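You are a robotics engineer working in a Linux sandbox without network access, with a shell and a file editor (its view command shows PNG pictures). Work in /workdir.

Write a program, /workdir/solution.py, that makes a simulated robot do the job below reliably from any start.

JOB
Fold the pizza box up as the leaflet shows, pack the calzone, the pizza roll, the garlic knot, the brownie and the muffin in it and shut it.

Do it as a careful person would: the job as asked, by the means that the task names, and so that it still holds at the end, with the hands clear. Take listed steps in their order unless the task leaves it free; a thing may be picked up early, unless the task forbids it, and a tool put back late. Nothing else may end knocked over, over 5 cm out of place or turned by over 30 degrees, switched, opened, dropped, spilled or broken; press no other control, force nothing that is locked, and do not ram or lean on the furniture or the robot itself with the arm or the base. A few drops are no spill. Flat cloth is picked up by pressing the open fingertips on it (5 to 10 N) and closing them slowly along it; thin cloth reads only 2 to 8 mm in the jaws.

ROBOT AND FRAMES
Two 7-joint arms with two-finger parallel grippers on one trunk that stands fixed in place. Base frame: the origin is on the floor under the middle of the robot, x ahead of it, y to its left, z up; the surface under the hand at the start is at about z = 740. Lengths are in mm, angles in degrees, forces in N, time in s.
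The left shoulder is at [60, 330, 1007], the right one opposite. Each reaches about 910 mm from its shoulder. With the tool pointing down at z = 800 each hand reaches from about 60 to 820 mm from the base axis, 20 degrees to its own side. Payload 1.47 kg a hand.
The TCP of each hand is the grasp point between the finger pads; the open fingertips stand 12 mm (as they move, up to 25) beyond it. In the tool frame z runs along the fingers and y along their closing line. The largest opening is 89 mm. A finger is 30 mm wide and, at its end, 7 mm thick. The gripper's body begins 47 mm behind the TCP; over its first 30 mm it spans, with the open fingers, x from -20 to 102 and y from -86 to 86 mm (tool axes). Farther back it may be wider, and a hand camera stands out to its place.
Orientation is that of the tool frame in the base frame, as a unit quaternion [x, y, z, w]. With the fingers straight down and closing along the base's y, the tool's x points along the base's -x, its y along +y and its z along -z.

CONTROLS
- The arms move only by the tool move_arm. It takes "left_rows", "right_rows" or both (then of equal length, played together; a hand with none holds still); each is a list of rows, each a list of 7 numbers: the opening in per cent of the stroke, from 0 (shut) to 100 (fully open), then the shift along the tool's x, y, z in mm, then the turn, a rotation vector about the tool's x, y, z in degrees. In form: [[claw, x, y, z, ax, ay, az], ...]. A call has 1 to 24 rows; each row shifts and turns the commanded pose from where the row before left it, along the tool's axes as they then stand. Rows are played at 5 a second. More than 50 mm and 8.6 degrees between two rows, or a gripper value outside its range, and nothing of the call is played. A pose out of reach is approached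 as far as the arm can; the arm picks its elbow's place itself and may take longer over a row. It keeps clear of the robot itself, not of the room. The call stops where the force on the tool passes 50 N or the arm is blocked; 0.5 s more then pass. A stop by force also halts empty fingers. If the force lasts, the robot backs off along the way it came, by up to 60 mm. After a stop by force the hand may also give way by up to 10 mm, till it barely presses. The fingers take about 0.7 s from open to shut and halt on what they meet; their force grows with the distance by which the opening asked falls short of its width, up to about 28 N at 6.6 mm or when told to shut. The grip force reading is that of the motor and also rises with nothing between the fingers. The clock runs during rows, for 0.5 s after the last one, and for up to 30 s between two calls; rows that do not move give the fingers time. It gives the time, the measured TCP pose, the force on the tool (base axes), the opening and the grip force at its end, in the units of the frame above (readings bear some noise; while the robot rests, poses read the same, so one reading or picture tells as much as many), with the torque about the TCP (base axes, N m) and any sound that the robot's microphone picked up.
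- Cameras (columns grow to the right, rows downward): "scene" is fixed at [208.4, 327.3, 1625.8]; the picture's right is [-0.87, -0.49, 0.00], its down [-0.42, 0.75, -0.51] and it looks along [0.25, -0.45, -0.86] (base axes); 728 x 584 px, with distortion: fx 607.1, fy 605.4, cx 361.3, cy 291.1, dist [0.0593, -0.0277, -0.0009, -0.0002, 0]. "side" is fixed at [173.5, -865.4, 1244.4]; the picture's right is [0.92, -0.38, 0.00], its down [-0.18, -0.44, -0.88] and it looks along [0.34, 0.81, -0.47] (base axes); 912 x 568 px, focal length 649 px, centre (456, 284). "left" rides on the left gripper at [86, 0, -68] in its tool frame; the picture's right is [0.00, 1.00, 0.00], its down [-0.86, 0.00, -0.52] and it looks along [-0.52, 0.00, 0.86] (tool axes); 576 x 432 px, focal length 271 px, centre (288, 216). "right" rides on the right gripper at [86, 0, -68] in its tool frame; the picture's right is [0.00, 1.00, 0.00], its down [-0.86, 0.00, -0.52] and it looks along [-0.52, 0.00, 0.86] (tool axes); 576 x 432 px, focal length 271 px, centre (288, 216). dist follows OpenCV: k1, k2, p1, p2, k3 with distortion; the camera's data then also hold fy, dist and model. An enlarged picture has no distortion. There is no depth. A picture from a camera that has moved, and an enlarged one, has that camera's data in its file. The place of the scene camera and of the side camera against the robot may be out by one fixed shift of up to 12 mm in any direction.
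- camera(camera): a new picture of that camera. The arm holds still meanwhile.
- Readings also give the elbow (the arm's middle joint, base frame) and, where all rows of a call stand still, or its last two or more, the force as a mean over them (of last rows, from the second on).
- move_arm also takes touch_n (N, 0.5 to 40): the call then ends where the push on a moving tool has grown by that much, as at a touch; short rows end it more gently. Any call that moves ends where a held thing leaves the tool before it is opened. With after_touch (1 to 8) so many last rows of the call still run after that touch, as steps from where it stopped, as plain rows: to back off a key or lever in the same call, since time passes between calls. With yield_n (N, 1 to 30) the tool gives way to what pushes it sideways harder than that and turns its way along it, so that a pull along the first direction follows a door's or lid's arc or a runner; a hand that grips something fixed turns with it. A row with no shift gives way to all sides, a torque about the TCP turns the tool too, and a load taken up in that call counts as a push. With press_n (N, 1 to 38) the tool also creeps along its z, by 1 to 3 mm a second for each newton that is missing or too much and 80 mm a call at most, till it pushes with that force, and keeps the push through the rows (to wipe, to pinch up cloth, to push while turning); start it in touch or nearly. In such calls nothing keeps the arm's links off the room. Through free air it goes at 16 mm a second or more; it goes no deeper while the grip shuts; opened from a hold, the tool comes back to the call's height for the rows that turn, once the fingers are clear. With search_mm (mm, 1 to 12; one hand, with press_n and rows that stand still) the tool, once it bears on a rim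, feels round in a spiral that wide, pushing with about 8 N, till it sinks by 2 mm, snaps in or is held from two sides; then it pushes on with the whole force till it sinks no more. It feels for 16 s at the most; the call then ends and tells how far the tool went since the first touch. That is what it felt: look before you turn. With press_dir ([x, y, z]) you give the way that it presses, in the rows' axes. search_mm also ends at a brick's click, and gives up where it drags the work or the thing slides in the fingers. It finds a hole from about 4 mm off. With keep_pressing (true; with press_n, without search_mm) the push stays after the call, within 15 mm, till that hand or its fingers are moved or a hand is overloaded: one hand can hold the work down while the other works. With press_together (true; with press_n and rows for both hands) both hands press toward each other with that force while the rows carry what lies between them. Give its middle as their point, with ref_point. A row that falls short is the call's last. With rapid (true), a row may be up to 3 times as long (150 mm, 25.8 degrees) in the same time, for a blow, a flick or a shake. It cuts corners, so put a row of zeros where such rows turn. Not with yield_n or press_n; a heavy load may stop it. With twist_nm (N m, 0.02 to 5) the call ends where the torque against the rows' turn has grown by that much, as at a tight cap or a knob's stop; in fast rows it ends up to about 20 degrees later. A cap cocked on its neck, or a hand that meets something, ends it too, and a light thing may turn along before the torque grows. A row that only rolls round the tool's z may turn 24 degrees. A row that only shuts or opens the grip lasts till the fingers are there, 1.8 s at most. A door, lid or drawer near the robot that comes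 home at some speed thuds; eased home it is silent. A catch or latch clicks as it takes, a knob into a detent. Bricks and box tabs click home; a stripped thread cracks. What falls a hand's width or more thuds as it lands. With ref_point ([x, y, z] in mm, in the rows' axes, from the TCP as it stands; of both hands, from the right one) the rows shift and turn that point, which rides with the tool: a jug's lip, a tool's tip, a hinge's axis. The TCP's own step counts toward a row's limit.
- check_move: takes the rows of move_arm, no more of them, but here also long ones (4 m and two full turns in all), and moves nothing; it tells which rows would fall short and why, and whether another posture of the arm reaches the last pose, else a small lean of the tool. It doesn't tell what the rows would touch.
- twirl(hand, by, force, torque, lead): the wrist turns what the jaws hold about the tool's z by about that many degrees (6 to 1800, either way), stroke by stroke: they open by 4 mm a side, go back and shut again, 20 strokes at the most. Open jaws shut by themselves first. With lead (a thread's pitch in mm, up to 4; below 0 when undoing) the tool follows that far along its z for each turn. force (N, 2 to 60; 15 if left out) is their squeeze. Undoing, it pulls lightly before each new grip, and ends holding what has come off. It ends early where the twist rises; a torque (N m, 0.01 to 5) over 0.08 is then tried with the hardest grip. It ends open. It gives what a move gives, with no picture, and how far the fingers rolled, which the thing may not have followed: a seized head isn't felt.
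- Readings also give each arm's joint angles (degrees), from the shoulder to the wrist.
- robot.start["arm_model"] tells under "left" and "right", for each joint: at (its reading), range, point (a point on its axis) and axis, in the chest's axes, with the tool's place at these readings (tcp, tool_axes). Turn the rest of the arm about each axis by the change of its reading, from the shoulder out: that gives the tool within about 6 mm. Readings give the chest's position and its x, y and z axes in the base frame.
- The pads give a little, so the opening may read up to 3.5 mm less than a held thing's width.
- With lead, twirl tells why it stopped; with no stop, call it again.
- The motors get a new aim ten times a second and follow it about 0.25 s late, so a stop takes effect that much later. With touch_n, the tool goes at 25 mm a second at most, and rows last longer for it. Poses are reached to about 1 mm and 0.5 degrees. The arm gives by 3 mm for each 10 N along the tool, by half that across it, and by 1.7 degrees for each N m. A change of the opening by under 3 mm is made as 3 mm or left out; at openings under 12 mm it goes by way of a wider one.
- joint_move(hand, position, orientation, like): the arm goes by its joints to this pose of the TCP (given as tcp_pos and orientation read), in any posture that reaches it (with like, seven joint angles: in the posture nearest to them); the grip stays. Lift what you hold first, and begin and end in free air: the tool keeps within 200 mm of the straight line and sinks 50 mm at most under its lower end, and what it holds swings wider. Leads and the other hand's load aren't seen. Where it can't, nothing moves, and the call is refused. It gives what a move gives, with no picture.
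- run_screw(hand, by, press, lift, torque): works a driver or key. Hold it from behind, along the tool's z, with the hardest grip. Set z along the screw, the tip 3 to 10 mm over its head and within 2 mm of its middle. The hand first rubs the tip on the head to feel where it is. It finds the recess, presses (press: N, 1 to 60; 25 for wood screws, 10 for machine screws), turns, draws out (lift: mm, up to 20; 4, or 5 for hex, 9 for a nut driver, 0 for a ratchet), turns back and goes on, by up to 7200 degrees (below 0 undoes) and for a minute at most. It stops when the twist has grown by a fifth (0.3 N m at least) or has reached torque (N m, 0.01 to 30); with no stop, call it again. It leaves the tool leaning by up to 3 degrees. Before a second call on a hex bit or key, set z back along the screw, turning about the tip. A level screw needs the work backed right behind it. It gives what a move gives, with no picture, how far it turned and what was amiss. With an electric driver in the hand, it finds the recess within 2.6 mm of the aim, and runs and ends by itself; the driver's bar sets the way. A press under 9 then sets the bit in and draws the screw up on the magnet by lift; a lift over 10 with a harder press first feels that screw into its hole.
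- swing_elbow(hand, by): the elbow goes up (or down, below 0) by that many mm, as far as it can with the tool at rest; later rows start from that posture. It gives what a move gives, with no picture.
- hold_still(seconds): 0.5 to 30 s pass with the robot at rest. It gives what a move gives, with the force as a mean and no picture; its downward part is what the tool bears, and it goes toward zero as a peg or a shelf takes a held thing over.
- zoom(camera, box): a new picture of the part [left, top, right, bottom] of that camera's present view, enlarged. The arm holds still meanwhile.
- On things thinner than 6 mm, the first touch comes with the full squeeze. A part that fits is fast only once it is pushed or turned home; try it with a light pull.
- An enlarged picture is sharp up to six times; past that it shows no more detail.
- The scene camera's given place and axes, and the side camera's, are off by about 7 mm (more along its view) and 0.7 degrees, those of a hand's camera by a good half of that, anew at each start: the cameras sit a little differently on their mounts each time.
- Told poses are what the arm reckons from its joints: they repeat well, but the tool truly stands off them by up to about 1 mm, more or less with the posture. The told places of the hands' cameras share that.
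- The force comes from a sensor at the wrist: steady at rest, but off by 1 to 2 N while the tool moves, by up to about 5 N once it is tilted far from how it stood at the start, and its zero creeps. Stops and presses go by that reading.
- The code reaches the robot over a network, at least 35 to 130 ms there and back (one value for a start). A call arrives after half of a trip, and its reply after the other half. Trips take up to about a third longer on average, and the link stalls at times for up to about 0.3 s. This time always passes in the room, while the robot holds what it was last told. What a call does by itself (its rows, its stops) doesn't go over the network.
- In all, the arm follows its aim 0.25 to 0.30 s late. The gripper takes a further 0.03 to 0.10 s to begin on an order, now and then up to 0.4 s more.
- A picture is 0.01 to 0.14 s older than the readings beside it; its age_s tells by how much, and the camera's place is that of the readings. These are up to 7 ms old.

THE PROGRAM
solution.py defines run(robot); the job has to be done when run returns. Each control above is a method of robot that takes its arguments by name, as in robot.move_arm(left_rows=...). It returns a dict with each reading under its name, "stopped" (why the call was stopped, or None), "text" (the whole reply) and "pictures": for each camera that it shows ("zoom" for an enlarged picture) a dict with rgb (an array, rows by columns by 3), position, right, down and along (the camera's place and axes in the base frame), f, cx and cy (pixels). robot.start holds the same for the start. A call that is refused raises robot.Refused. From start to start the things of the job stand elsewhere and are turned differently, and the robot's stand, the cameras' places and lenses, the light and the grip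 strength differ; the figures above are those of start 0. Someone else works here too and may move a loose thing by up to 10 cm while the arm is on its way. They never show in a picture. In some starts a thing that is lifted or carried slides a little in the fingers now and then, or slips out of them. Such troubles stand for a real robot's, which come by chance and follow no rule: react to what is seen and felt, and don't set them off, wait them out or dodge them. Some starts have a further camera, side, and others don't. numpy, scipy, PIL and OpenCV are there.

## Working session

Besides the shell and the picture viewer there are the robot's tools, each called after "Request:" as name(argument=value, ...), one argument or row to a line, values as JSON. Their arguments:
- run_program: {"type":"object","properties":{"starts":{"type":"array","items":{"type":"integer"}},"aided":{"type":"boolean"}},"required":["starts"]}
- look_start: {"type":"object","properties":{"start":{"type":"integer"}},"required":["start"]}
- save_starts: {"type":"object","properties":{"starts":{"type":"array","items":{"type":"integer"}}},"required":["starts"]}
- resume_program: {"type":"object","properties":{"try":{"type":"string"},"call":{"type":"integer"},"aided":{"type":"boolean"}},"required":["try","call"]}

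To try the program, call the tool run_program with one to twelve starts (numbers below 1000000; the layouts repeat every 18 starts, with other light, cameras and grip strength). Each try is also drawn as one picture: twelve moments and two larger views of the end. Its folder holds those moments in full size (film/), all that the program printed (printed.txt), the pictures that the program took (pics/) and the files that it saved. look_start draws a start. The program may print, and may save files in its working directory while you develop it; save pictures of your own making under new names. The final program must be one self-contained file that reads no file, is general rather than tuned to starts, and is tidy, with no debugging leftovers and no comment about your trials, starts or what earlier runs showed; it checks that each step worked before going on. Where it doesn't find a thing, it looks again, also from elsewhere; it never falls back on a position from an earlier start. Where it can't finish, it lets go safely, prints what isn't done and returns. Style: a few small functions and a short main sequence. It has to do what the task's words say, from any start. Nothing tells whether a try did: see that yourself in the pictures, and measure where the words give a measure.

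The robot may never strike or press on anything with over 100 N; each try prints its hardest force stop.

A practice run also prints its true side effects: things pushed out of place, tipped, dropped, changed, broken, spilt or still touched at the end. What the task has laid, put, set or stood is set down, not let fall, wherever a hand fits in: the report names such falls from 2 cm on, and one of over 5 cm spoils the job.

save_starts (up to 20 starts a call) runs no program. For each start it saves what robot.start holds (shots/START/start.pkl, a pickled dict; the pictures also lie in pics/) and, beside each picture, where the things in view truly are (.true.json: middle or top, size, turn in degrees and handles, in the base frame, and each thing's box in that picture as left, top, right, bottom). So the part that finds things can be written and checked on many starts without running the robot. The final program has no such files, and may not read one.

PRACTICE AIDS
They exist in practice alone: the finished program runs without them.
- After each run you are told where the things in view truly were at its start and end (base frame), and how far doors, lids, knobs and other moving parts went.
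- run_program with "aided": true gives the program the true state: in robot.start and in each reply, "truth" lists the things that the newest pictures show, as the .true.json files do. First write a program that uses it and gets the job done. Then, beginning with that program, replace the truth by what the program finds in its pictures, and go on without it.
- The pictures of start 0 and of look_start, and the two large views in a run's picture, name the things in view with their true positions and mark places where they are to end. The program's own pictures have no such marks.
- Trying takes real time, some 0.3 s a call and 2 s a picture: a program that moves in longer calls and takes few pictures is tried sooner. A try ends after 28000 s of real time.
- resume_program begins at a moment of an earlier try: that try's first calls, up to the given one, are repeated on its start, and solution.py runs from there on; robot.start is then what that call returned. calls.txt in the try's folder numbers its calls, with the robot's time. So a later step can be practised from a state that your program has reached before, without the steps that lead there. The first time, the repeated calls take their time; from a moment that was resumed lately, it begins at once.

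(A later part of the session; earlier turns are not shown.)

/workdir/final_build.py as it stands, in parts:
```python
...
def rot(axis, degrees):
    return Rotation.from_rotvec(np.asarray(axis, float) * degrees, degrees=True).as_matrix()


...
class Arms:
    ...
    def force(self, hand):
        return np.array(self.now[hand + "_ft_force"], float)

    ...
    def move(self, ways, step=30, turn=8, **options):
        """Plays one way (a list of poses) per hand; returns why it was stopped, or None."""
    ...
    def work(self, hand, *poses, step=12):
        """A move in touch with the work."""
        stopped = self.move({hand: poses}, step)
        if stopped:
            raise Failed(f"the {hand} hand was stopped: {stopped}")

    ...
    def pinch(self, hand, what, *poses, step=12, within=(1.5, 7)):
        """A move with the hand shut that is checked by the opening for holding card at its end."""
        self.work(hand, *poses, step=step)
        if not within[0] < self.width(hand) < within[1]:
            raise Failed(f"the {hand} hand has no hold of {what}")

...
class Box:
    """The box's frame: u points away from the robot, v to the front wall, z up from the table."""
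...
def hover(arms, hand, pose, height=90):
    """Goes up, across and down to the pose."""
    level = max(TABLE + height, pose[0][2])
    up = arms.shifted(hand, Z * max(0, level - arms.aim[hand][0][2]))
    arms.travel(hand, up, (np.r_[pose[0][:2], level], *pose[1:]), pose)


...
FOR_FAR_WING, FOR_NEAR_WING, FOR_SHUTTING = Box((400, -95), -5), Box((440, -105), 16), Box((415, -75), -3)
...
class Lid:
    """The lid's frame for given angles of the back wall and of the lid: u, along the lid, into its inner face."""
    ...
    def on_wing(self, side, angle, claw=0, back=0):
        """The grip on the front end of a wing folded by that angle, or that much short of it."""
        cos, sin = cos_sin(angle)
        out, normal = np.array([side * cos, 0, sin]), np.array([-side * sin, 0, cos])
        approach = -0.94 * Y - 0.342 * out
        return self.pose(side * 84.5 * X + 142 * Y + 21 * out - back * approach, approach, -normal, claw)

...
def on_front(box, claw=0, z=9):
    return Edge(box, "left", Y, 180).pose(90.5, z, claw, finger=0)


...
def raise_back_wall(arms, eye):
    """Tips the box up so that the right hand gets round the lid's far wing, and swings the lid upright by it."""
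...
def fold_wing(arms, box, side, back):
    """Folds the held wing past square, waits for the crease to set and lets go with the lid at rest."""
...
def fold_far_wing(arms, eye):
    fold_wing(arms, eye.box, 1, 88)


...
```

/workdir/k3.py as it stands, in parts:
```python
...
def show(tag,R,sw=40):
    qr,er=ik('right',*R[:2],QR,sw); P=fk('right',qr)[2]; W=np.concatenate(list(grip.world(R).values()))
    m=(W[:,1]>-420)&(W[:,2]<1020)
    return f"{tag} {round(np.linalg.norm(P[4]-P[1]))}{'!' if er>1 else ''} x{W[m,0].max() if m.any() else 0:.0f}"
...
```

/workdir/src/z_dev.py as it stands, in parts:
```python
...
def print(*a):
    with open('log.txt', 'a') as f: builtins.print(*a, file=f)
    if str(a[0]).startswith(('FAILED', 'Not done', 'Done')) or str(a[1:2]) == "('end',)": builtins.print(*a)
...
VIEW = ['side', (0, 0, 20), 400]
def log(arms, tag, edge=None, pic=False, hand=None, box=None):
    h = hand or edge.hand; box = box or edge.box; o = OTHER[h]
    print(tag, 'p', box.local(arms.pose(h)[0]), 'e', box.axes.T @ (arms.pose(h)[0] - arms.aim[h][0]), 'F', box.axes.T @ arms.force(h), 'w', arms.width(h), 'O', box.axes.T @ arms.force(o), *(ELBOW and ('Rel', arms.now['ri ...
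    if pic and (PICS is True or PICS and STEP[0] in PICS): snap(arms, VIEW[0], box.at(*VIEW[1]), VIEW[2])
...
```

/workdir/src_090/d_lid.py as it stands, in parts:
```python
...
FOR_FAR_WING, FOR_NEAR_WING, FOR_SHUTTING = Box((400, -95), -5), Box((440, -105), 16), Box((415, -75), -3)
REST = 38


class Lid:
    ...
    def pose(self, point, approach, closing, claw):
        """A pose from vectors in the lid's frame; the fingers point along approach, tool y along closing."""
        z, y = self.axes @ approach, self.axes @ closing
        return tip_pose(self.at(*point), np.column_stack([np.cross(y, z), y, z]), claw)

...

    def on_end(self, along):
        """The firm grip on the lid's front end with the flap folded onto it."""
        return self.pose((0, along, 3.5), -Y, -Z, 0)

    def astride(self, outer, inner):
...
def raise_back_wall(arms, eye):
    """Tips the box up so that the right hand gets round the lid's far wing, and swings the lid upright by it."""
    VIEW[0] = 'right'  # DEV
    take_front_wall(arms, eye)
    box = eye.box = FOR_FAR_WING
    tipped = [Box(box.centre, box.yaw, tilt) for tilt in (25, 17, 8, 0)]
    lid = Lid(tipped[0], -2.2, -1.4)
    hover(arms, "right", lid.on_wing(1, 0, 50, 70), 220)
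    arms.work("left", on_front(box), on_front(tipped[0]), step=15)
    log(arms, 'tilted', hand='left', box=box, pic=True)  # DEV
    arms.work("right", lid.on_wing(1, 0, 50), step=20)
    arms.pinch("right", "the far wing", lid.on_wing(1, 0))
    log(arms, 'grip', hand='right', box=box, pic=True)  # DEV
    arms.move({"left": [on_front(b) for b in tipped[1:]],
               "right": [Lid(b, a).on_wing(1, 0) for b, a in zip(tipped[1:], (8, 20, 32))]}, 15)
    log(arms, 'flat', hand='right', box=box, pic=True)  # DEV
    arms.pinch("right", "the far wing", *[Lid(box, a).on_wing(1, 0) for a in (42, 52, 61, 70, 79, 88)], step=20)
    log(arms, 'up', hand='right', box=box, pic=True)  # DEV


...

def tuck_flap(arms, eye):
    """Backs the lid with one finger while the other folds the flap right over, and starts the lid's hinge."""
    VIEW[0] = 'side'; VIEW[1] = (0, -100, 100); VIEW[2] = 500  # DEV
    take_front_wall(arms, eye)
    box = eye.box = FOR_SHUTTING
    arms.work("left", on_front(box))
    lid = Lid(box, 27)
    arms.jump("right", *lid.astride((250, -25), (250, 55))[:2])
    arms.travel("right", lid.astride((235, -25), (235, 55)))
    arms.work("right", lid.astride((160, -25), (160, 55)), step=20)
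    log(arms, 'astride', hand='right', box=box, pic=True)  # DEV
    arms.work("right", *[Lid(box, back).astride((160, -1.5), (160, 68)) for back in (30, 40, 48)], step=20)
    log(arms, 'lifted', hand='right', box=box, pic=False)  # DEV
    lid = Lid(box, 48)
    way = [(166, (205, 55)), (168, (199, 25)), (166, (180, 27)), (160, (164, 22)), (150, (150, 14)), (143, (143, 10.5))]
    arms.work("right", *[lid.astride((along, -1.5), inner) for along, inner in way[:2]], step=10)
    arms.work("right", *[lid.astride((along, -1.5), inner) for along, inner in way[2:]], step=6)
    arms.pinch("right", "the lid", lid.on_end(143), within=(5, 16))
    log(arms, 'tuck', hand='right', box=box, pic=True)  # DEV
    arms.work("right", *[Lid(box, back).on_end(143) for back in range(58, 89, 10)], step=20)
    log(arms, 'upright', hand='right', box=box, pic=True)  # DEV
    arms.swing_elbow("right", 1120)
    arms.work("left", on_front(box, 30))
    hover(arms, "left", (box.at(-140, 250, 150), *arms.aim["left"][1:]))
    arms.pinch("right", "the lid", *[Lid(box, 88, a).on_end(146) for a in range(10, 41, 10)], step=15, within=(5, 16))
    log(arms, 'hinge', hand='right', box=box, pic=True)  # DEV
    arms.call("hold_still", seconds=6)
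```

Request:
resume_program(
  try="090_start215",
  call=293,
  aided=true,
)

```text
start 215: the program ran to its end; ended at 588 s after 5 calls; force stops 0; side effects: pizza box lid is still touched; picture: runs/095_start215/film.png
truly, at the start (base frame, mm): pizza box middle [379.0, -92.0, 741.0], turned -178.0 degrees; calzone middle [333.0, 203.0, 764.0], turned -88.0 degrees; pizza box inside top [379.0, -94.0, 743.0], turned -178.0 degrees; pizza roll middle [435.0, 209.0, 763.0], turned -88.0 degrees; garlic knot middle [536.0, 212.0, 763.0], turned -88.0 degrees; brownie middle [385.0, 136.0, 763.0], turned -88.0 degrees; muffin middle [487.0, 139.0, 766.0], turned -88.0 degrees; bread board middle [436.0, 173.0, 746.0], turned -88.0 degrees; pizza box front wall middle [374.0, 24.0, 741.0], turned to -0.0 degrees (shut 90.0, open 0.0); pizza box left side middle [490.0, -87.0, 741.0], turned to 0.0 degrees (shut 90.0, open 0.0); pizza box wall top middle [373.0, 49.0, 741.0], turned to 0.0 degrees (shut 90.0, open 0.0); pizza box right side middle [269.0, -96.0, 741.0], turned to 0.0 degrees (shut 90.0, open 0.0); pizza box left front ear middle [485.0, 30.0, 741.0], turned to -0.0 degrees (shut 90.0, open 0.0); pizza box inner wall middle [372.0, 73.0, 741.0], turned to 0.0 degrees (shut 90.0, open 0.0); pizza box right front ear middle [264.0, 21.0, 741.0], turned to -0.0 degrees (shut 90.0, open 0.0); pizza box back wall middle [384.0, -208.0, 741.0], turned to -0.0 degrees (shut 90.0, open 0.0)
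truly, at the end (base frame, mm): pizza box middle [415.0, -59.0, 741.0], turned 176.0 degrees; calzone middle [415.0, -58.0, 755.0], turned 175.0 degrees; pizza box inside top [415.0, -61.0, 743.0], turned 176.0 degrees; pizza roll middle [373.0, -108.0, 754.0], turned -106.0 degrees; garlic knot middle [453.0, -110.0, 754.0], turned -108.0 degrees; brownie middle [378.0, -13.0, 754.0], turned -94.0 degrees; muffin middle [457.0, -18.0, 757.0], turned -104.0 degrees; pizza box right lid wing middle [319.0, -100.0, 844.0], turned to 58.7 degrees (shut 90.0, open 0.0); pizza box left lid wing middle [505.0, -112.0, 844.0], turned to 58.7 degrees (shut 90.0, open 0.0); pizza box lid flap middle [416.0, -55.0, 907.0], turned to 103.8 degrees (shut 90.0, open 0.0); pizza box lid middle [412.0, -119.0, 850.0], turned to 65.6 degrees (shut 90.0, open 0.0); pizza box left side middle [505.0, -65.0, 763.0], turned to 88.4 degrees (shut 90.0, open 0.0); pizza box right side middle [326.0, -53.0, 763.0], turned to 88.4 degrees (shut 90.0, open 0.0); pizza box left front ear middle [484.0, 27.0, 764.0], turned to 89.5 degrees (shut 90.0, open 0.0); pizza box back wall middle [409.0, -163.0, 761.0], turned to 61.9 degrees (shut 90.0, open 0.0); pizza box wall top middle [421.0, 32.0, 785.0], turned to 74.9 degrees (shut 90.0, open 0.0)
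truly, parts that move: pizza box front wall turns from 90 (shut) to 0 (open) degrees: -0 at the start, -0 to 89.8 on the way, 89.6 at the end; pizza box left side turns from 90 (shut) to 0 (open) degrees: 0 at the start, 0 to 88.6 on the way, 88.4 at the end; pizza box wall top turns from 90 (shut) to 0 (open) degrees: 0 at the start, 0 to 76.9 on the way, 74.9 at the end; pizza box right side turns from 90 (shut) to 0 (open) degrees: 0 at the start, 0 to 88.6 on the way, 88.4 at the end; pizza box left front ear turns from 90 (shut) to 0 (open) degrees: -0 at the start, -0 to 89.6 on the way, 89.5 at the end; pizza box inner wall turns from 90 (shut) to 0 (open) degrees: 0 at the start, 0 to 103.8 on the way, 103.8 at the end; pizza box right front ear turns from 90 (shut) to 0 (open) degrees: -0 at the start, -0 to -0 on the way, -0 at the end; pizza box back wall turns from 90 (shut) to 0 (open) degrees: -0 at the start, -0 to 61.9 on the way, 61.9 at the end
== probe call 0 t 587.7
{'left': (array([-110.2,  -16.9,  156.5]), array([ 0.5, -1.3, -0.4]), 32.4), 'right': (array([144.9, -11.9, 140.9]), array([ 0.3, -0.3, -0.2]), 0.0)}
     ([415.0, -59.0, 741.0], 176.0, 0) rlw=59 llw=59 lf=104 lid=66 ls=88 rs=88 rbe=87 lbe=87 lfe=90
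        bw~62 lid 66
     ([415.0, -59.0, 741.0], 176.0, 0) rlw=59 llw=59 lf=104 lid=66 ls=88 rs=88 rbe=87 lbe=87 lfe=90
        bw~62 lid 66
 end
== end call 5 t 587.7
```

```bash
cd /workdir; python3 - <<'EOF'
s=open('src/z_dev.py').read()
s+='''def raise2(arms, eye, pull=0, lid_angle=0):
    VIEW[0] = 'side'; VIEW[1] = (0, -100, 100); VIEW[2] = 500
    box = eye.box = FOR_FAR_WING
    arms.aim['left'] = (*arms.aim['left'][:2], 0)
    tipped = [Box(box.centre, box.yaw, tilt) for tilt in (25, 17, 8, 0)]
    lid = Lid(tipped[0], -2.2, -1.4)
    hover(arms, "right", lid.on_wing(1, 0, 50, 70), 220)
    arms.work("left", on_front(box), on_front(tipped[0]), step=15)
    arms.work("right", lid.on_wing(1, 0, 50), step=20)
    arms.pinch("right", "the far wing", lid.on_wing(1, 0))
    log(arms, 'grip', hand='right', box=box, pic=True)
    for b, a in zip(tipped[1:], (8, 20, 32)):
        arms.move({"left": [on_front(b)], "right": [Lid(b, a).on_wing(1, 0)]}, 15)
        log(arms, 'a%d' % a, hand='right', box=box, pic=True)
    for a in (42, 52, 61, 70, 79, 88):
        arms.pinch("right", "the far wing", Lid(box, a).on_wing(1, 0), step=20)
        log(arms, 'a%d' % a, hand='right', box=box, pic=True)
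    fold_wing(arms, box, 1, 88)
'''
open('src/z_dev.py','w').write(s)
EOF
./mk.py raise2
```

```text
(no output)
```

Request:
resume_program(
  try="090_start215",
  call=145,
  aided=true,
)

```text
start 215: the program ran to its end; ended at 309 s after 33 calls; force stops 0; side effects: pizza box front is still touched; pizza box inner is still touched; picture: runs/096_start215/film.png
truly, at the start (base frame, mm): pizza box middle [379.0, -92.0, 741.0], turned -178.0 degrees; calzone middle [333.0, 203.0, 764.0], turned -88.0 degrees; pizza box inside top [379.0, -94.0, 743.0], turned -178.0 degrees; pizza roll middle [435.0, 209.0, 763.0], turned -88.0 degrees; garlic knot middle [536.0, 212.0, 763.0], turned -88.0 degrees; brownie middle [385.0, 136.0, 763.0], turned -88.0 degrees; muffin middle [487.0, 139.0, 766.0], turned -88.0 degrees; bread board middle [436.0, 173.0, 746.0], turned -88.0 degrees; pizza box front wall middle [374.0, 24.0, 741.0], turned to -0.0 degrees (shut 90.0, open 0.0); pizza box left side middle [490.0, -87.0, 741.0], turned to 0.0 degrees (shut 90.0, open 0.0); pizza box wall top middle [373.0, 49.0, 741.0], turned to 0.0 degrees (shut 90.0, open 0.0); pizza box right side middle [269.0, -96.0, 741.0], turned to 0.0 degrees (shut 90.0, open 0.0); pizza box left front ear middle [485.0, 30.0, 741.0], turned to -0.0 degrees (shut 90.0, open 0.0); pizza box inner wall middle [372.0, 73.0, 741.0], turned to 0.0 degrees (shut 90.0, open 0.0); pizza box right front ear middle [264.0, 21.0, 741.0], turned to -0.0 degrees (shut 90.0, open 0.0); pizza box back wall middle [384.0, -208.0, 741.0], turned to -0.0 degrees (shut 90.0, open 0.0)
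truly, at the end (base frame, mm): pizza box middle [401.0, -95.0, 742.0], turned 175.0 degrees; calzone middle [333.0, 203.0, 764.0], turned -88.0 degrees; pizza box inside top [401.0, -97.0, 743.0], turned 175.0 degrees; pizza roll middle [435.0, 209.0, 763.0], turned -88.0 degrees; garlic knot middle [536.0, 212.0, 763.0], turned -88.0 degrees; brownie middle [385.0, 136.0, 763.0], turned -88.0 degrees; muffin middle [487.0, 139.0, 766.0], turned -88.0 degrees; pizza box inner wall middle [408.0, -8.0, 765.0], turned to 101.3 degrees (shut 90.0, open 0.0); pizza box front wall middle [409.0, -1.0, 763.0], turned to 89.7 degrees (shut 90.0, open 0.0); pizza box wall top middle [409.0, -5.0, 785.0], turned to 79.2 degrees (shut 90.0, open 0.0); pizza box right front ear middle [346.0, 1.0, 764.0], turned to 89.6 degrees (shut 90.0, open 0.0); pizza box left front ear middle [471.0, -10.0, 764.0], turned to 89.6 degrees (shut 90.0, open 0.0); pizza box right side middle [312.0, -87.0, 763.0], turned to 88.6 degrees (shut 90.0, open 0.0); pizza box left side middle [490.0, -103.0, 763.0], turned to 88.6 degrees (shut 90.0, open 0.0); pizza box lid flap middle [377.0, -375.0, 889.0], turned to 0.0 degrees (shut 90.0, open 0.0); pizza box left lid wing middle [477.0, -294.0, 835.0], turned to 60.0 degrees (shut 90.0, open 0.0)
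truly, parts that move: pizza box front wall turns from 90 (shut) to 0 (open) degrees: -0 at the start, -0.3 to 90.7 on the way, 89.7 at the end; pizza box left side turns from 90 (shut) to 0 (open) degrees: 0 at the start, 0 to 136.7 on the way, 88.6 at the end; pizza box wall top turns from 90 (shut) to 0 (open) degrees: 0 at the start, 0 to 81 on the way, 79.2 at the end; pizza box right side turns from 90 (shut) to 0 (open) degrees: 0 at the start, 0 to 135.9 on the way, 88.6 at the end; pizza box left front ear turns from 90 (shut) to 0 (open) degrees: -0 at the start, -4.8 to 158.5 on the way, 89.6 at the end; pizza box inner wall turns from 90 (shut) to 0 (open) degrees: 0 at the start, -4.7 to 126.1 on the way, 101.3 at the end; pizza box right front ear turns from 90 (shut) to 0 (open) degrees: -0 at the start, -2 to 160.7 on the way, 89.6 at the end; pizza box back wall turns from 90 (shut) to 0 (open) degrees: -0 at the start, -0.1 to 0.5 on the way, 0.1 at the end
== end call 33 t 308.2
```

```bash
cd /workdir; d=$(ls -d runs/* | tail -1); cat $(find $d -name log.txt) | cut -c1-200; ls $d/pics | grep png | tr '\n' ' '
```

```text
== raise2 call 0 t 269.2
grip p [ 114.6 -269.3  158.6] e [ 0.8 -0.5  0.3] F [ 0.8  0.9 -0.7] w 2.7 O [ 0.5 -0.6 -0.4]
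     ([401.0, -85.0, 781.0], 175.0, 24) iw=100 fw=90 wt=80 rfe=90 lfe=90 rs=89 ls=89
a8 p [ 114.1 -274.5  144.7] e [ 0.2 -0.8 -0. ] F [ 1.3  1.  -0.8] w 2.7 O [ 0.3 -0.2  0.3]
     ([401.0, -90.0, 770.0], 175.0, 17) iw=100 fw=90 wt=80 rfe=90 lfe=90 rs=89 ls=89
a20 p [ 114.3 -276.7  125.9] e [ 0.5 -1.1  0.4] F [ 1.7 -1.7 -0.8] w 2.7 O [-0.5  1.6  0.1]
     ([401.0, -93.0, 757.0], 175.0, 9) iw=101 fw=90 wt=80 rfe=90 lfe=90 rs=89 ls=89
a32 p [ 114.7 -271.3  112.1] e [ 0.8 -1.   0.4] F [ 1.9 -1.7 -0.8] w 2.7 O [-0.9  2.2  0.4]
     ([401.0, -94.0, 744.0], 175.0, 1) iw=101 fw=90 wt=80 rfe=90 lfe=90 rs=89 ls=89
a42 p [ 114.5 -250.7  140. ] e [ 0.6 -2.1 -0.6] F [ 2.2 -3.5 -0.8] w 3.3 O [-1.2  3.4  1.2]
     ([401.0, -94.0, 744.0], 175.0, 1) iw=101 fw=90 wt=80 rfe=90 lfe=90 rs=88 ls=89
a52 p [ 115.  -224.5  164.5] e [ 1.2 -2.5 -0.9] F [ 2.1 -3.5 -1.4] w 3.6 O [-0.7  3.6  1.5]
     ([401.0, -94.0, 744.0], 175.0, 2) iw=101 fw=91 wt=80 rfe=90 lfe=90 rs=88 ls=89
a61 p [ 114.7 -196.9  183.2] e [ 0.8 -2.  -0.2] F [ 2.  -2.7 -0.9] w 3.3 O [-1.   2.4  0.8]
     ([401.0, -94.0, 743.0], 175.0, 1) iw=101 fw=90 wt=80 rfe=90 lfe=90 rs=89 ls=89
a70 p [ 114.8 -167.3  196.9] e [ 1.  -2.2  0. ] F [ 2.4 -3.1 -0.6] w 3.3 O [-0.9  2.   0.8]
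     ([401.0, -94.0, 742.0], 175.0, 1) iw=101 fw=90 wt=79 rfe=90 lfe=90 rs=89 ls=89
a79 p [ 114.5 -135.   205.9] e [ 0.7 -1.4  0.3] F [ 1.7 -2.3 -0.8] w 3.3 O [-0.9  2.3  0.4]
     ([401.0, -94.0, 742.0], 175.0, 0) iw=101 fw=90 wt=79 rfe=90 lfe=90 rs=89 ls=89
a88 p [ 115.  -103.   209.6] e [ 1.2 -1.7  0.3] F [ 1.5 -2.  -0.2] w 3.3 O [-1.3  2.   0.9]
     ([401.0, -94.0, 742.0], 175.0, 0) iw=101 fw=90 wt=79 rfe=90 lfe=90 rs=89 ls=89
rolled p [ 77.5 -73.7 210.6] e [ 0.6 -0.8  0.3] F [ 2.6 -2.4  0.2] w 3.3 O [-1.8  1.9  1.2]
     ([401.0, -94.0, 742.0], 175.0, 0) iw=101 fw=90 wt=79 rfe=90 lfe=90 llw=104 lid=9 rs=89
        bw~80 lid 9
back p [  98.9 -242.7  150.3] e [-0.2 -0.5  0.8] F [ 1.4 -0.4  0.3] w 2.7 O [-0.5  1.2  0.2]
     ([400.0, -95.0, 742.0], 175.0, 0) iw=101 fw=90 wt=79 rfe=90 lfe=90 llw=60 rs=89 ls=89
free p [ 112.2 -287.5  215.4] e [-0.8 -0.3  0.4] F [ 0.9  0.5 -0.8] w 21.9 O [0.3 0.  0.2]
     ([401.0, -95.0, 742.0], 175.0, 0) iw=101 fw=90 wt=79 rfe=90 lfe=90 rs=89 ls=89 llw=60
    after ([401.0, -95.0, 742.0], 175.0, 0) iw=101 fw=90 wt=79 rfe=90 lfe=90 rs=89 ls=89 llw=60
== end call 33 t 308.2
184_side.png 185_zoom.png 187_zoom.png 189_zoom.png 192_zoom.png 194_zoom.png 196_zoom.png 198_zoom.png 200_zoom.png 202_zoom.png 204_zoom.png 206_zoom.png 210_zoom.png 213_zoom.png 214_scene.png 
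```

```bash
cd /workdir; python3 - <<'EOF'
s=open('src/z_dev.py').read()
i=s.index('def raise2')
s=s[:i]+'''def raise2(arms, eye):
    global take_front_wall
    take_front_wall = lambda *a: None
    arms.aim['left'] = (*arms.aim['left'][:2], 0)
    raise_back_wall(arms, eye); fold_far_wing(arms, eye)
    print(open('log.txt').read(), 'end')
'''
open('src/z_dev.py','w').write(s)
EOF
./mk.py raise2
```

```text
(no output)
```

Request:
resume_program(
  try="090_start215",
  call=145,
  aided=true,
)

```text
start 215: the program ran to its end; ended at 303 s after 19 calls; force stops 0; side effects: pizza box front is still touched; pizza box inner is still touched; picture: runs/097_start215/film.png
truly, at the start (base frame, mm): pizza box middle [379.0, -92.0, 741.0], turned -178.0 degrees; calzone middle [333.0, 203.0, 764.0], turned -88.0 degrees; pizza box inside top [379.0, -94.0, 743.0], turned -178.0 degrees; pizza roll middle [435.0, 209.0, 763.0], turned -88.0 degrees; garlic knot middle [536.0, 212.0, 763.0], turned -88.0 degrees; brownie middle [385.0, 136.0, 763.0], turned -88.0 degrees; muffin middle [487.0, 139.0, 766.0], turned -88.0 degrees; bread board middle [436.0, 173.0, 746.0], turned -88.0 degrees; pizza box front wall middle [374.0, 24.0, 741.0], turned to -0.0 degrees (shut 90.0, open 0.0); pizza box left side middle [490.0, -87.0, 741.0], turned to 0.0 degrees (shut 90.0, open 0.0); pizza box wall top middle [373.0, 49.0, 741.0], turned to 0.0 degrees (shut 90.0, open 0.0); pizza box right side middle [269.0, -96.0, 741.0], turned to 0.0 degrees (shut 90.0, open 0.0); pizza box left front ear middle [485.0, 30.0, 741.0], turned to -0.0 degrees (shut 90.0, open 0.0); pizza box inner wall middle [372.0, 73.0, 741.0], turned to 0.0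 degrees (shut 90.0, open 0.0); pizza box right front ear middle [264.0, 21.0, 741.0], turned to -0.0 degrees (shut 90.0, open 0.0); pizza box back wall middle [384.0, -208.0, 741.0], turned to -0.0 degrees (shut 90.0, open 0.0)
truly, at the end (base frame, mm): pizza box middle [401.0, -95.0, 742.0], turned 175.0 degrees; calzone middle [333.0, 203.0, 764.0], turned -88.0 degrees; pizza box inside top [401.0, -96.0, 743.0], turned 175.0 degrees; pizza roll middle [435.0, 209.0, 763.0], turned -88.0 degrees; garlic knot middle [536.0, 212.0, 763.0], turned -88.0 degrees; brownie middle [385.0, 136.0, 763.0], turned -88.0 degrees; muffin middle [487.0, 139.0, 766.0], turned -88.0 degrees; pizza box inner wall middle [408.0, -7.0, 765.0], turned to 101.6 degrees (shut 90.0, open 0.0); pizza box front wall middle [409.0, -1.0, 763.0], turned to 89.8 degrees (shut 90.0, open 0.0); pizza box wall top middle [409.0, -4.0, 785.0], turned to 79.0 degrees (shut 90.0, open 0.0); pizza box right front ear middle [346.0, 1.0, 764.0], turned to 89.6 degrees (shut 90.0, open 0.0); pizza box left front ear middle [471.0, -10.0, 764.0], turned to 89.6 degrees (shut 90.0, open 0.0); pizza box right side middle [311.0, -87.0, 763.0], turned to 88.6 degrees (shut 90.0, open 0.0); pizza box left side middle [490.0, -102.0, 763.0], turned to 88.6 degrees (shut 90.0, open 0.0); pizza box lid flap middle [376.0, -374.0, 890.0], turned to 0.0 degrees (shut 90.0, open 0.0); pizza box left lid wing middle [476.0, -294.0, 835.0], turned to 60.1 degrees (shut 90.0, open 0.0)
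truly, parts that move: pizza box front wall turns from 90 (shut) to 0 (open) degrees: -0 at the start, -0 to 90.5 on the way, 89.8 at the end; pizza box left side turns from 90 (shut) to 0 (open) degrees: 0 at the start, 0 to 88.7 on the way, 88.6 at the end; pizza box wall top turns from 90 (shut) to 0 (open) degrees: 0 at the start, 0 to 80.8 on the way, 79 at the end; pizza box right side turns from 90 (shut) to 0 (open) degrees: 0 at the start, 0 to 88.7 on the way, 88.6 at the end; pizza box left front ear turns from 90 (shut) to 0 (open) degrees: -0 at the start, -0 to 90 on the way, 89.6 at the end; pizza box inner wall turns from 90 (shut) to 0 (open) degrees: 0 at the start, 0 to 101.6 on the way, 101.6 at the end; pizza box right front ear turns from 90 (shut) to 0 (open) degrees: -0 at the start, -0 to 89.6 on the way, 89.6 at the end; pizza box back wall turns from 90 (shut) to 0 (open) degrees: -0 at the start, -0 to 0.1 on the way, 0.1 at the end
== raise2 call 0 t 269.2
tilted p [  0.3 105.3  31.8] e [ 0.3  0.2 -0.6] F [ 0.7 -0.4 -0.4] w 9.3 O [ 1.2  0.9 -0.8]
     ([401.0, -85.0, 781.0], 175.0, 24) iw=100 fw=90 wt=80 lfe=90 rs=89 ls=89
grip p [ 114.3 -269.1  158.2] e [ 0.4 -0.2 -0.1] F [ 0.4  1.9 -0.8] w 2.7 O [ 1.4 -1.6 -0.3]
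     ([402.0, -86.0, 781.0], 175.0, 24) iw=100 fw=90 wt=80 lfe=90 rs=89 ls=89
        bw~49 lid -1
flat p [ 114.  -271.6  112.3] e [ 0.2 -1.3  0.6] F [ 1.5 -1.5 -0.8] w 2.7 O [-0.4  1.6  0.6]
     ([401.0, -94.0, 744.0], 175.0, 1) iw=101 fw=90 wt=80 lfe=90 rs=89 ls=89 lid=11
        bw~24 lid 11
up p [ 115.  -102.9  209.7] e [ 1.2 -1.6  0.4] F [ 1.4 -2.3 -0.6] w 3.6 O [-0.5  2.6  0.4]
     ([401.0, -94.0, 742.0], 175.0, 0) iw=101 fw=90 wt=79 lfe=90 rs=89 ls=89 lid=20
        bw~71 lid 20
rolled p [ 78.1 -74.3 210. ] e [ 1.2 -1.3 -0.3] F [ 2.1 -2.  -1.2] w 3.3 O [-1.5  2.3  0.8]
     ([401.0, -95.0, 742.0], 175.0, 0) iw=102 fw=90 wt=79 lfe=90 llw=104 lid=13 rs=89 ls=89
        bw~77 lid 13
back p [  99.1 -242.3  150. ] e [-0.1 -0.1  0.5] F [ 1.1  0.6 -0.7] w 2.7 O [-0.2 -0.3  0.2]
     ([400.0, -95.0, 742.0], 175.0, 0) iw=102 fw=90 wt=79 lfe=90 llw=60 rs=89 lid=7 ls=89
        bw~33 lid 7
free p [ 112.8 -287.9  215.5] e [-0.1 -0.6  0.5] F [ 0.9  0.2 -0.7] w 21.9 O [ 0.2 -0.1  0.3]
     ([401.0, -95.0, 742.0], 175.0, 0) iw=102 fw=90 wt=79 lfe=90 rs=89 ls=89 llw=60 rbe=83
 end
== end call 19 t 302.6
```

```bash
cd /workdir; python3 - <<'EOF'
s=open('src/d_lid.py').read()
s=s.replace('[Lid(b, a).on_wing(1, 0) for b, a in zip(tipped[1:], (8, 20, 32))]}, 15)','[Lid(b, a).on_wing(1, 0, back=min(a / 8, TAUT)) for b, a in zip(tipped[1:], (8, 20, 32))]}, 15)')
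s=s.replace('*[Lid(box, a).on_wing(1, 0) for a in (42, 52, 61, 70, 79, 88)], step=20)','*[Lid(box, a).on_wing(1, 0, back=TAUT) for a in (42, 52, 61, 70, 79, 88)], step=20)')
s=s.replace('REST = 38\n','REST, TAUT = 38, 4\n')
open('src/d_lid.py','w').write(s)
EOF
./mk.py raise2
```

```text
(no output)
```

Request:
resume_program(
  try="090_start215",
  call=145,
  aided=true,
)

```text
start 215: the program ran to its end; ended at 303 s after 19 calls; force stops 0; side effects: pizza box front is still touched; pizza box inner is still touched; picture: runs/098_start215/film.png
truly, at the start (base frame, mm): pizza box middle [379.0, -92.0, 741.0], turned -178.0 degrees; calzone middle [333.0, 203.0, 764.0], turned -88.0 degrees; pizza box inside top [379.0, -94.0, 743.0], turned -178.0 degrees; pizza roll middle [435.0, 209.0, 763.0], turned -88.0 degrees; garlic knot middle [536.0, 212.0, 763.0], turned -88.0 degrees; brownie middle [385.0, 136.0, 763.0], turned -88.0 degrees; muffin middle [487.0, 139.0, 766.0], turned -88.0 degrees; bread board middle [436.0, 173.0, 746.0], turned -88.0 degrees; pizza box front wall middle [374.0, 24.0, 741.0], turned to -0.0 degrees (shut 90.0, open 0.0); pizza box left side middle [490.0, -87.0, 741.0], turned to 0.0 degrees (shut 90.0, open 0.0); pizza box wall top middle [373.0, 49.0, 741.0], turned to 0.0 degrees (shut 90.0, open 0.0); pizza box right side middle [269.0, -96.0, 741.0], turned to 0.0 degrees (shut 90.0, open 0.0); pizza box left front ear middle [485.0, 30.0, 741.0], turned to -0.0 degrees (shut 90.0, open 0.0); pizza box inner wall middle [372.0, 73.0, 741.0], turned to 0.0 degrees (shut 90.0, open 0.0); pizza box right front ear middle [264.0, 21.0, 741.0], turned to -0.0 degrees (shut 90.0, open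 0.0); pizza box back wall middle [384.0, -208.0, 741.0], turned to -0.0 degrees (shut 90.0, open 0.0)
truly, at the end (base frame, mm): pizza box middle [401.0, -95.0, 742.0], turned 175.0 degrees; calzone middle [333.0, 203.0, 764.0], turned -88.0 degrees; pizza box inside top [400.0, -96.0, 743.0], turned 175.0 degrees; pizza roll middle [435.0, 209.0, 763.0], turned -88.0 degrees; garlic knot middle [536.0, 212.0, 763.0], turned -88.0 degrees; brownie middle [385.0, 136.0, 763.0], turned -88.0 degrees; muffin middle [487.0, 139.0, 766.0], turned -88.0 degrees; pizza box inner wall middle [408.0, -7.0, 765.0], turned to 101.5 degrees (shut 90.0, open 0.0); pizza box front wall middle [409.0, -1.0, 763.0], turned to 89.9 degrees (shut 90.0, open 0.0); pizza box wall top middle [408.0, -4.0, 785.0], turned to 79.1 degrees (shut 90.0, open 0.0); pizza box right front ear middle [346.0, 1.0, 764.0], turned to 89.6 degrees (shut 90.0, open 0.0); pizza box left front ear middle [471.0, -10.0, 764.0], turned to 89.6 degrees (shut 90.0, open 0.0); pizza box right side middle [311.0, -87.0, 763.0], turned to 88.6 degrees (shut 90.0, open 0.0); pizza box left side middle [490.0, -103.0, 763.0], turned to 88.6 degrees (shut 90.0, open 0.0); pizza box lid flap middle [376.0, -375.0, 889.0], turned to 0.0 degrees (shut 90.0, open 0.0); pizza box left lid wing middle [476.0, -294.0, 835.0], turned to 60.0 degrees (shut 90.0, open 0.0)
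truly, parts that move: pizza box front wall turns from 90 (shut) to 0 (open) degrees: -0 at the start, -0 to 90.6 on the way, 89.9 at the end; pizza box left side turns from 90 (shut) to 0 (open) degrees: 0 at the start, 0 to 88.7 on the way, 88.6 at the end; pizza box wall top turns from 90 (shut) to 0 (open) degrees: 0 at the start, 0 to 80.8 on the way, 79.1 at the end; pizza box right side turns from 90 (shut) to 0 (open) degrees: 0 at the start, 0 to 88.7 on the way, 88.6 at the end; pizza box left front ear turns from 90 (shut) to 0 (open) degrees: -0 at the start, -0 to 90 on the way, 89.6 at the end; pizza box inner wall turns from 90 (shut) to 0 (open) degrees: 0 at the start, 0 to 101.5 on the way, 101.5 at the end; pizza box right front ear turns from 90 (shut) to 0 (open) degrees: -0 at the start, -0 to 89.6 on the way, 89.6 at the end; pizza box back wall turns from 90 (shut) to 0 (open) degrees: -0 at the start, -0 to 0.1 on the way, 0.1 at the end
== raise2 call 0 t 269.2
tilted p [  0.3 105.3  31.8] e [ 0.3  0.2 -0.6] F [ 0.7 -0.4 -0.4] w 9.3 O [ 1.2  0.9 -0.8]
     ([401.0, -85.0, 781.0], 175.0, 24) iw=100 fw=90 wt=80 lfe=90 rs=89 ls=89
grip p [ 114.1 -269.3  158.4] e [ 0.3 -0.5  0.1] F [ 1.   0.8 -0.8] w 2.7 O [ 0.7 -0.5 -0.5]
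     ([402.0, -85.0, 781.0], 175.0, 24) iw=100 fw=90 wt=80 lfe=90 rs=89 ls=89
        bw~49 lid -1
flat p [ 115.4 -273.4  113.6] e [ 0.2  0.1 -0.1] F [ 0.4  2.1 -0.7] w 2.7 O [ 1.2 -0.7  1.5]
     ([402.0, -96.0, 745.0], 175.0, 2) iw=100 fw=91 wt=80 lfe=90 rs=89 ls=89 lid=11
        bw~24 lid 11
up p [ 115.5 -102.3  213.1] e [ 0.2 -0.9  0. ] F [ 0.4 -2.2 -1.4] w 3.6 O [0.5 2.4 1. ]
     ([402.0, -95.0, 743.0], 175.0, 1) iw=101 fw=90 wt=79 lfe=90 rs=89 ls=89 lid=16
        bw~75 lid 16
rolled p [ 78.1 -74.3 210.8] e [ 1.2 -1.3  0.5] F [ 2.1 -2.3 -0.7] w 3.3 O [-1.4  3.   1.3]
     ([401.0, -95.0, 742.0], 175.0, 0) iw=101 fw=90 wt=79 lfe=90 llw=104 lid=12 rs=89 ls=89
        bw~79 lid 12
back p [  99.3 -242.3  150.6] e [ 0.1 -0.1  1.1] F [ 1.1 -0.2 -0.6] w 2.7 O [-0.   0.2  0.4]
     ([401.0, -95.0, 742.0], 175.0, 0) iw=102 fw=90 wt=79 lfe=90 llw=60 rs=89 ls=89 lid=7
        bw~33 lid 7
free p [ 112.3 -287.1  215.7] e [-0.6  0.1  0.7] F [ 0.9  0.2 -0.7] w 21.9 O [ 0.3 -0.3  0.2]
     ([401.0, -95.0, 742.0], 175.0, 0) iw=102 fw=90 wt=79 lfe=90 rs=89 ls=89 llw=60 rbe=83
 end
== end call 19 t 302.5
```

```bash
cd /workdir; python3 - <<'EOF'
s=open('src/d_lid.py').read()
old=s[s.index('def tuck_flap'):]
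new='''def draw_taut(arms, lid, unloaded):
    """Draws the pinched lid out until it pulls back, which straightens its hinge. Gives the grip's place along it."""
    for along in range(145, 156, 2):
        arms.work("right", lid.on_end(along))
        log(arms, 'taut %d %.1f' % (along, (unloaded - arms.force("right")) @ lid.axes[:, 1]), hand='right', box=FOR_SHUTTING, pic=True)  # DEV
        if (unloaded - arms.force("right")) @ lid.axes[:, 1] > 1.5:
            break
    return along


'''+old
new=new.replace('''    log(arms, 'astride', hand='right', box=box, pic=True)  # DEV
''','''    log(arms, 'astride', hand='right', box=box, pic=True)  # DEV
    unloaded = arms.force("right")
''')
new=new.replace('''    arms.work("right", *[Lid(box, back).on_end(143) for back''','''    along = draw_taut(arms, lid, unloaded)
    arms.work("right", *[Lid(box, back).on_end(along) for back''')
new=new.replace('Lid(box, 88, a).on_end(146)','Lid(box, 88, a).on_end(along)')
s=s.replace(old,new)
open('src/d_lid.py','w').write(s)
s=open('src/z_dev.py').read()
s+='''def show(arms, eye): print(open('log.txt').read(), 'end')
'''
open('src/z_dev.py','w').write(s)
EOF
./mk.py tuck2,show
```

```text
(no output)
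```

Request:
resume_program(
  try="090_start215",
  call=276,
  aided=true,
)

```text
start 215: the program ran to its end; ended at 582 s after 29 calls; force stops 0; side effects: pizza box lid is still touched; pizza box flap is still touched; picture: runs/099_start215/film.png
truly, at the start (base frame, mm): pizza box middle [379.0, -92.0, 741.0], turned -178.0 degrees; calzone middle [333.0, 203.0, 764.0], turned -88.0 degrees; pizza box inside top [379.0, -94.0, 743.0], turned -178.0 degrees; pizza roll middle [435.0, 209.0, 763.0], turned -88.0 degrees; garlic knot middle [536.0, 212.0, 763.0], turned -88.0 degrees; brownie middle [385.0, 136.0, 763.0], turned -88.0 degrees; muffin middle [487.0, 139.0, 766.0], turned -88.0 degrees; bread board middle [436.0, 173.0, 746.0], turned -88.0 degrees; pizza box front wall middle [374.0, 24.0, 741.0], turned to -0.0 degrees (shut 90.0, open 0.0); pizza box left side middle [490.0, -87.0, 741.0], turned to 0.0 degrees (shut 90.0, open 0.0); pizza box wall top middle [373.0, 49.0, 741.0], turned to 0.0 degrees (shut 90.0, open 0.0); pizza box right side middle [269.0, -96.0, 741.0], turned to 0.0 degrees (shut 90.0, open 0.0); pizza box left front ear middle [485.0, 30.0, 741.0], turned to -0.0 degrees (shut 90.0, open 0.0); pizza box inner wall middle [372.0, 73.0, 741.0], turned to 0.0 degrees (shut 90.0, open 0.0); pizza box right front ear middle [264.0, 21.0, 741.0], turned to -0.0 degrees (shut 90.0, open 0.0); pizza box back wall middle [384.0, -208.0, 741.0], turned to -0.0 degrees (shut 90.0, open 0.0)
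truly, at the end (base frame, mm): pizza box middle [416.0, -60.0, 741.0], turned 177.0 degrees; calzone middle [415.0, -59.0, 755.0], turned 176.0 degrees; pizza box inside top [416.0, -62.0, 743.0], turned 177.0 degrees; pizza roll middle [374.0, -109.0, 754.0], turned -105.0 degrees; garlic knot middle [454.0, -111.0, 754.0], turned -108.0 degrees; brownie middle [378.0, -14.0, 754.0], turned -93.0 degrees; muffin middle [457.0, -19.0, 757.0], turned -104.0 degrees; pizza box lid flap middle [415.0, -68.0, 909.0], turned to 172.0 degrees (shut 90.0, open 0.0); pizza box lid middle [413.0, -113.0, 853.0], turned to 56.1 degrees (shut 90.0, open 0.0); pizza box right lid wing middle [321.0, -95.0, 847.0], turned to 59.8 degrees (shut 90.0, open 0.0); pizza box left lid wing middle [506.0, -105.0, 847.0], turned to 60.2 degrees (shut 90.0, open 0.0); pizza box wall top middle [421.0, 31.0, 785.0], turned to 75.0 degrees (shut 90.0, open 0.0); pizza box inner wall middle [420.0, 27.0, 765.0], turned to 103.7 degrees (shut 90.0, open 0.0); pizza box right side middle [326.0, -55.0, 763.0], turned to 88.5 degrees (shut 90.0, open 0.0); pizza box left side middle [505.0, -65.0, 763.0], turned to 88.5 degrees (shut 90.0, open 0.0); pizza box front wall middle [421.0, 34.0, 763.0], turned to 89.6 degrees (shut 90.0, open 0.0)
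truly, parts that move: pizza box front wall turns from 90 (shut) to 0 (open) degrees: -0 at the start, -0 to 90.5 on the way, 89.6 at the end; pizza box left side turns from 90 (shut) to 0 (open) degrees: 0 at the start, 0 to 88.6 on the way, 88.5 at the end; pizza box wall top turns from 90 (shut) to 0 (open) degrees: 0 at the start, 0 to 76.9 on the way, 75 at the end; pizza box right side turns from 90 (shut) to 0 (open) degrees: 0 at the start, 0 to 88.6 on the way, 88.5 at the end; pizza box left front ear turns from 90 (shut) to 0 (open) degrees: -0 at the start, -0 to 90 on the way, 89.5 at the end; pizza box inner wall turns from 90 (shut) to 0 (open) degrees: 0 at the start, 0 to 103.7 on the way, 103.7 at the end; pizza box right front ear turns from 90 (shut) to 0 (open) degrees: -0 at the start, -0 to 90 on the way, 89.5 at the end; pizza box back wall turns from 90 (shut) to 0 (open) degrees: -0 at the start, -0 to 64 on the way, 64 at the end
== tuck2 call 0 t 546.4
astride p [  -1.  -281.2  113.3] e [-1.   0.2 -0.6] F [ 1.4 -0.4 -0.7] w 80.4 O [ 0.2 -0.8  0.2]
     ([415.0, -75.0, 742.0], 177.0, 0) iw=104 fw=90 lf=66 wt=77 rfe=90 lfe=90 lid=13 rlw=60 llw=60
        bw~19 lid 13
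lifted p [  -1.1 -216.8  187.8] e [-1.1  0.8 -0.6] F [ 0.9 -0.5 -0.5] w 69.6 O [-0.1 -0.7  0.3]
tuck p [  -0.4 -232.4  161.3] e [-0.4 -0.3  1.1] F [ 0.6 -3.4  3.6] w 6.9 O [0.1 2.5 0. ]
     ([415.0, -74.0, 741.0], 177.0, 0) iw=104 fw=90 wt=77 lf=172 lfe=90 lid=30 rlw=60 llw=60 rs=88
        bw~25 lid 30
taut 145 -2.2 p [  -0.5 -232.7  161.6] e [-0.5  0.8 -0.1] F [ 1.2 -1.6  1.1] w 6.9 O [-0.  2.  0.]
     ([415.0, -74.0, 741.0], 177.0, 0) iw=104 fw=90 wt=77 lf=172 lfe=90 lid=29 rlw=60 llw=60 rs=88
        bw~25 lid 29
taut 147 0.0 p [  -0.8 -234.   162.4] e [-0.8  0.9 -0.8] F [ 0.9 -0.3 -0.6] w 6.9 O [ 0.  -0.6  0. ]
     ([415.0, -75.0, 742.0], 177.0, 0) iw=104 fw=90 wt=77 lf=172 lfe=90 lid=27 rlw=60 llw=60 rs=88
        bw~27 lid 27
taut 149 1.2 p [  -0.6 -235.6  163.9] e [-0.6  0.6 -0.8] F [ 0.9  0.5 -1.5] w 6.9 O [-0.  -1.3  0.1]
     ([416.0, -75.0, 742.0], 177.0, 0) iw=104 fw=90 wt=77 lf=172 lfe=90 lid=24 rlw=60 llw=60 rs=88
        bw~29 lid 24
taut 151 1.9 p [  -0.7 -236.7  165.1] e [-0.7  0.9 -1. ] F [ 0.9  0.9 -2. ] w 6.9 O [-0.  -1.8  0.1]
     ([415.0, -76.0, 743.0], 177.0, 1) iw=104 fw=90 wt=77 lf=172 lfe=90 lid=23 rlw=60 llw=60 rs=88
        bw~31 lid 23
upright p [ -1.4 -97.9 218.9] e [-1.4  0.2 -1. ] F [ 1.2 -0.9 -1.8] w 6.9 O [-0.1 -0.1  0.2]
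     ([416.0, -75.0, 744.0], 177.0, 1) iw=104 fw=90 wt=77 lf=172 rfe=90 lfe=90 lid=28 rlw=60 llw=60
        bw~67 lid 28
   elbow [97.9, -464.0, 1270.0]
   elbow [220.1, -553.1, 1123.0] [-64.1, 71.4, 116.6, 130.3, -58.4, 94.9, 75.3]
hinge p [ -1.2  15.5 179.7] e [-1.2  0.2 -0.8] F [ 0.1 -0.1  1.6] w 6.9 O [ 0.  -0.6  0.2]
     ([416.0, -60.0, 741.0], 177.0, 0) lf=172 lid=56 rlw=60 llw=60 wt=75 iw=104 rs=88 ls=88 fw=90
        bw~72 lid 56
    after ([416.0, -60.0, 741.0], 177.0, 0) lf=172 lid=56 rlw=60 llw=60 wt=75 iw=104 rs=88 ls=88 fw=90
        bw~72 lid 56
== show call 28 t 582.1
 end
== end call 29 t 582.1
```

```bash
cd /workdir; python3 - <<'EOF'
s=open('src/d_lid.py').read()
s=s.replace('''    def on_end(self, along):
        """The firm grip on the lid's front end with the flap folded onto it."""
        return self.pose((0, along, 3.5), -Y, -Z, 0)
''','''    def on_end(self, along, lever=0):
        """The firm grip on the lid's front end with the flap folded onto it; lever tips the hand outward."""
        return self.pose((0, along, 3.5), rot(X, -lever) @ -Y, rot(X, -lever) @ -Z, 0)
''')
s=s.replace('''    along = draw_taut(arms, lid, unloaded)
    arms.work("right", *[Lid(box, back).on_end(along) for back in range(58, 89, 10)], step=20)
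''','''    along = 145
    arms.work("right", lid.on_end(along, 12))
    log(arms, 'lever', hand='right', box=box, pic=True)  # DEV
    arms.work("right", *[Lid(box, back).on_end(along, 12) for back in range(58, 89, 10)], step=20)
    for lever in (16, 20):
        log(arms, 'upright', hand='right', box=box, pic=True)  # DEV
        arms.work("right", Lid(box, 88).on_end(along, lever))
''')
open('src/d_lid.py','w').write(s)
EOF
./mk.py tuck2,show
```

```text
(no output)
```

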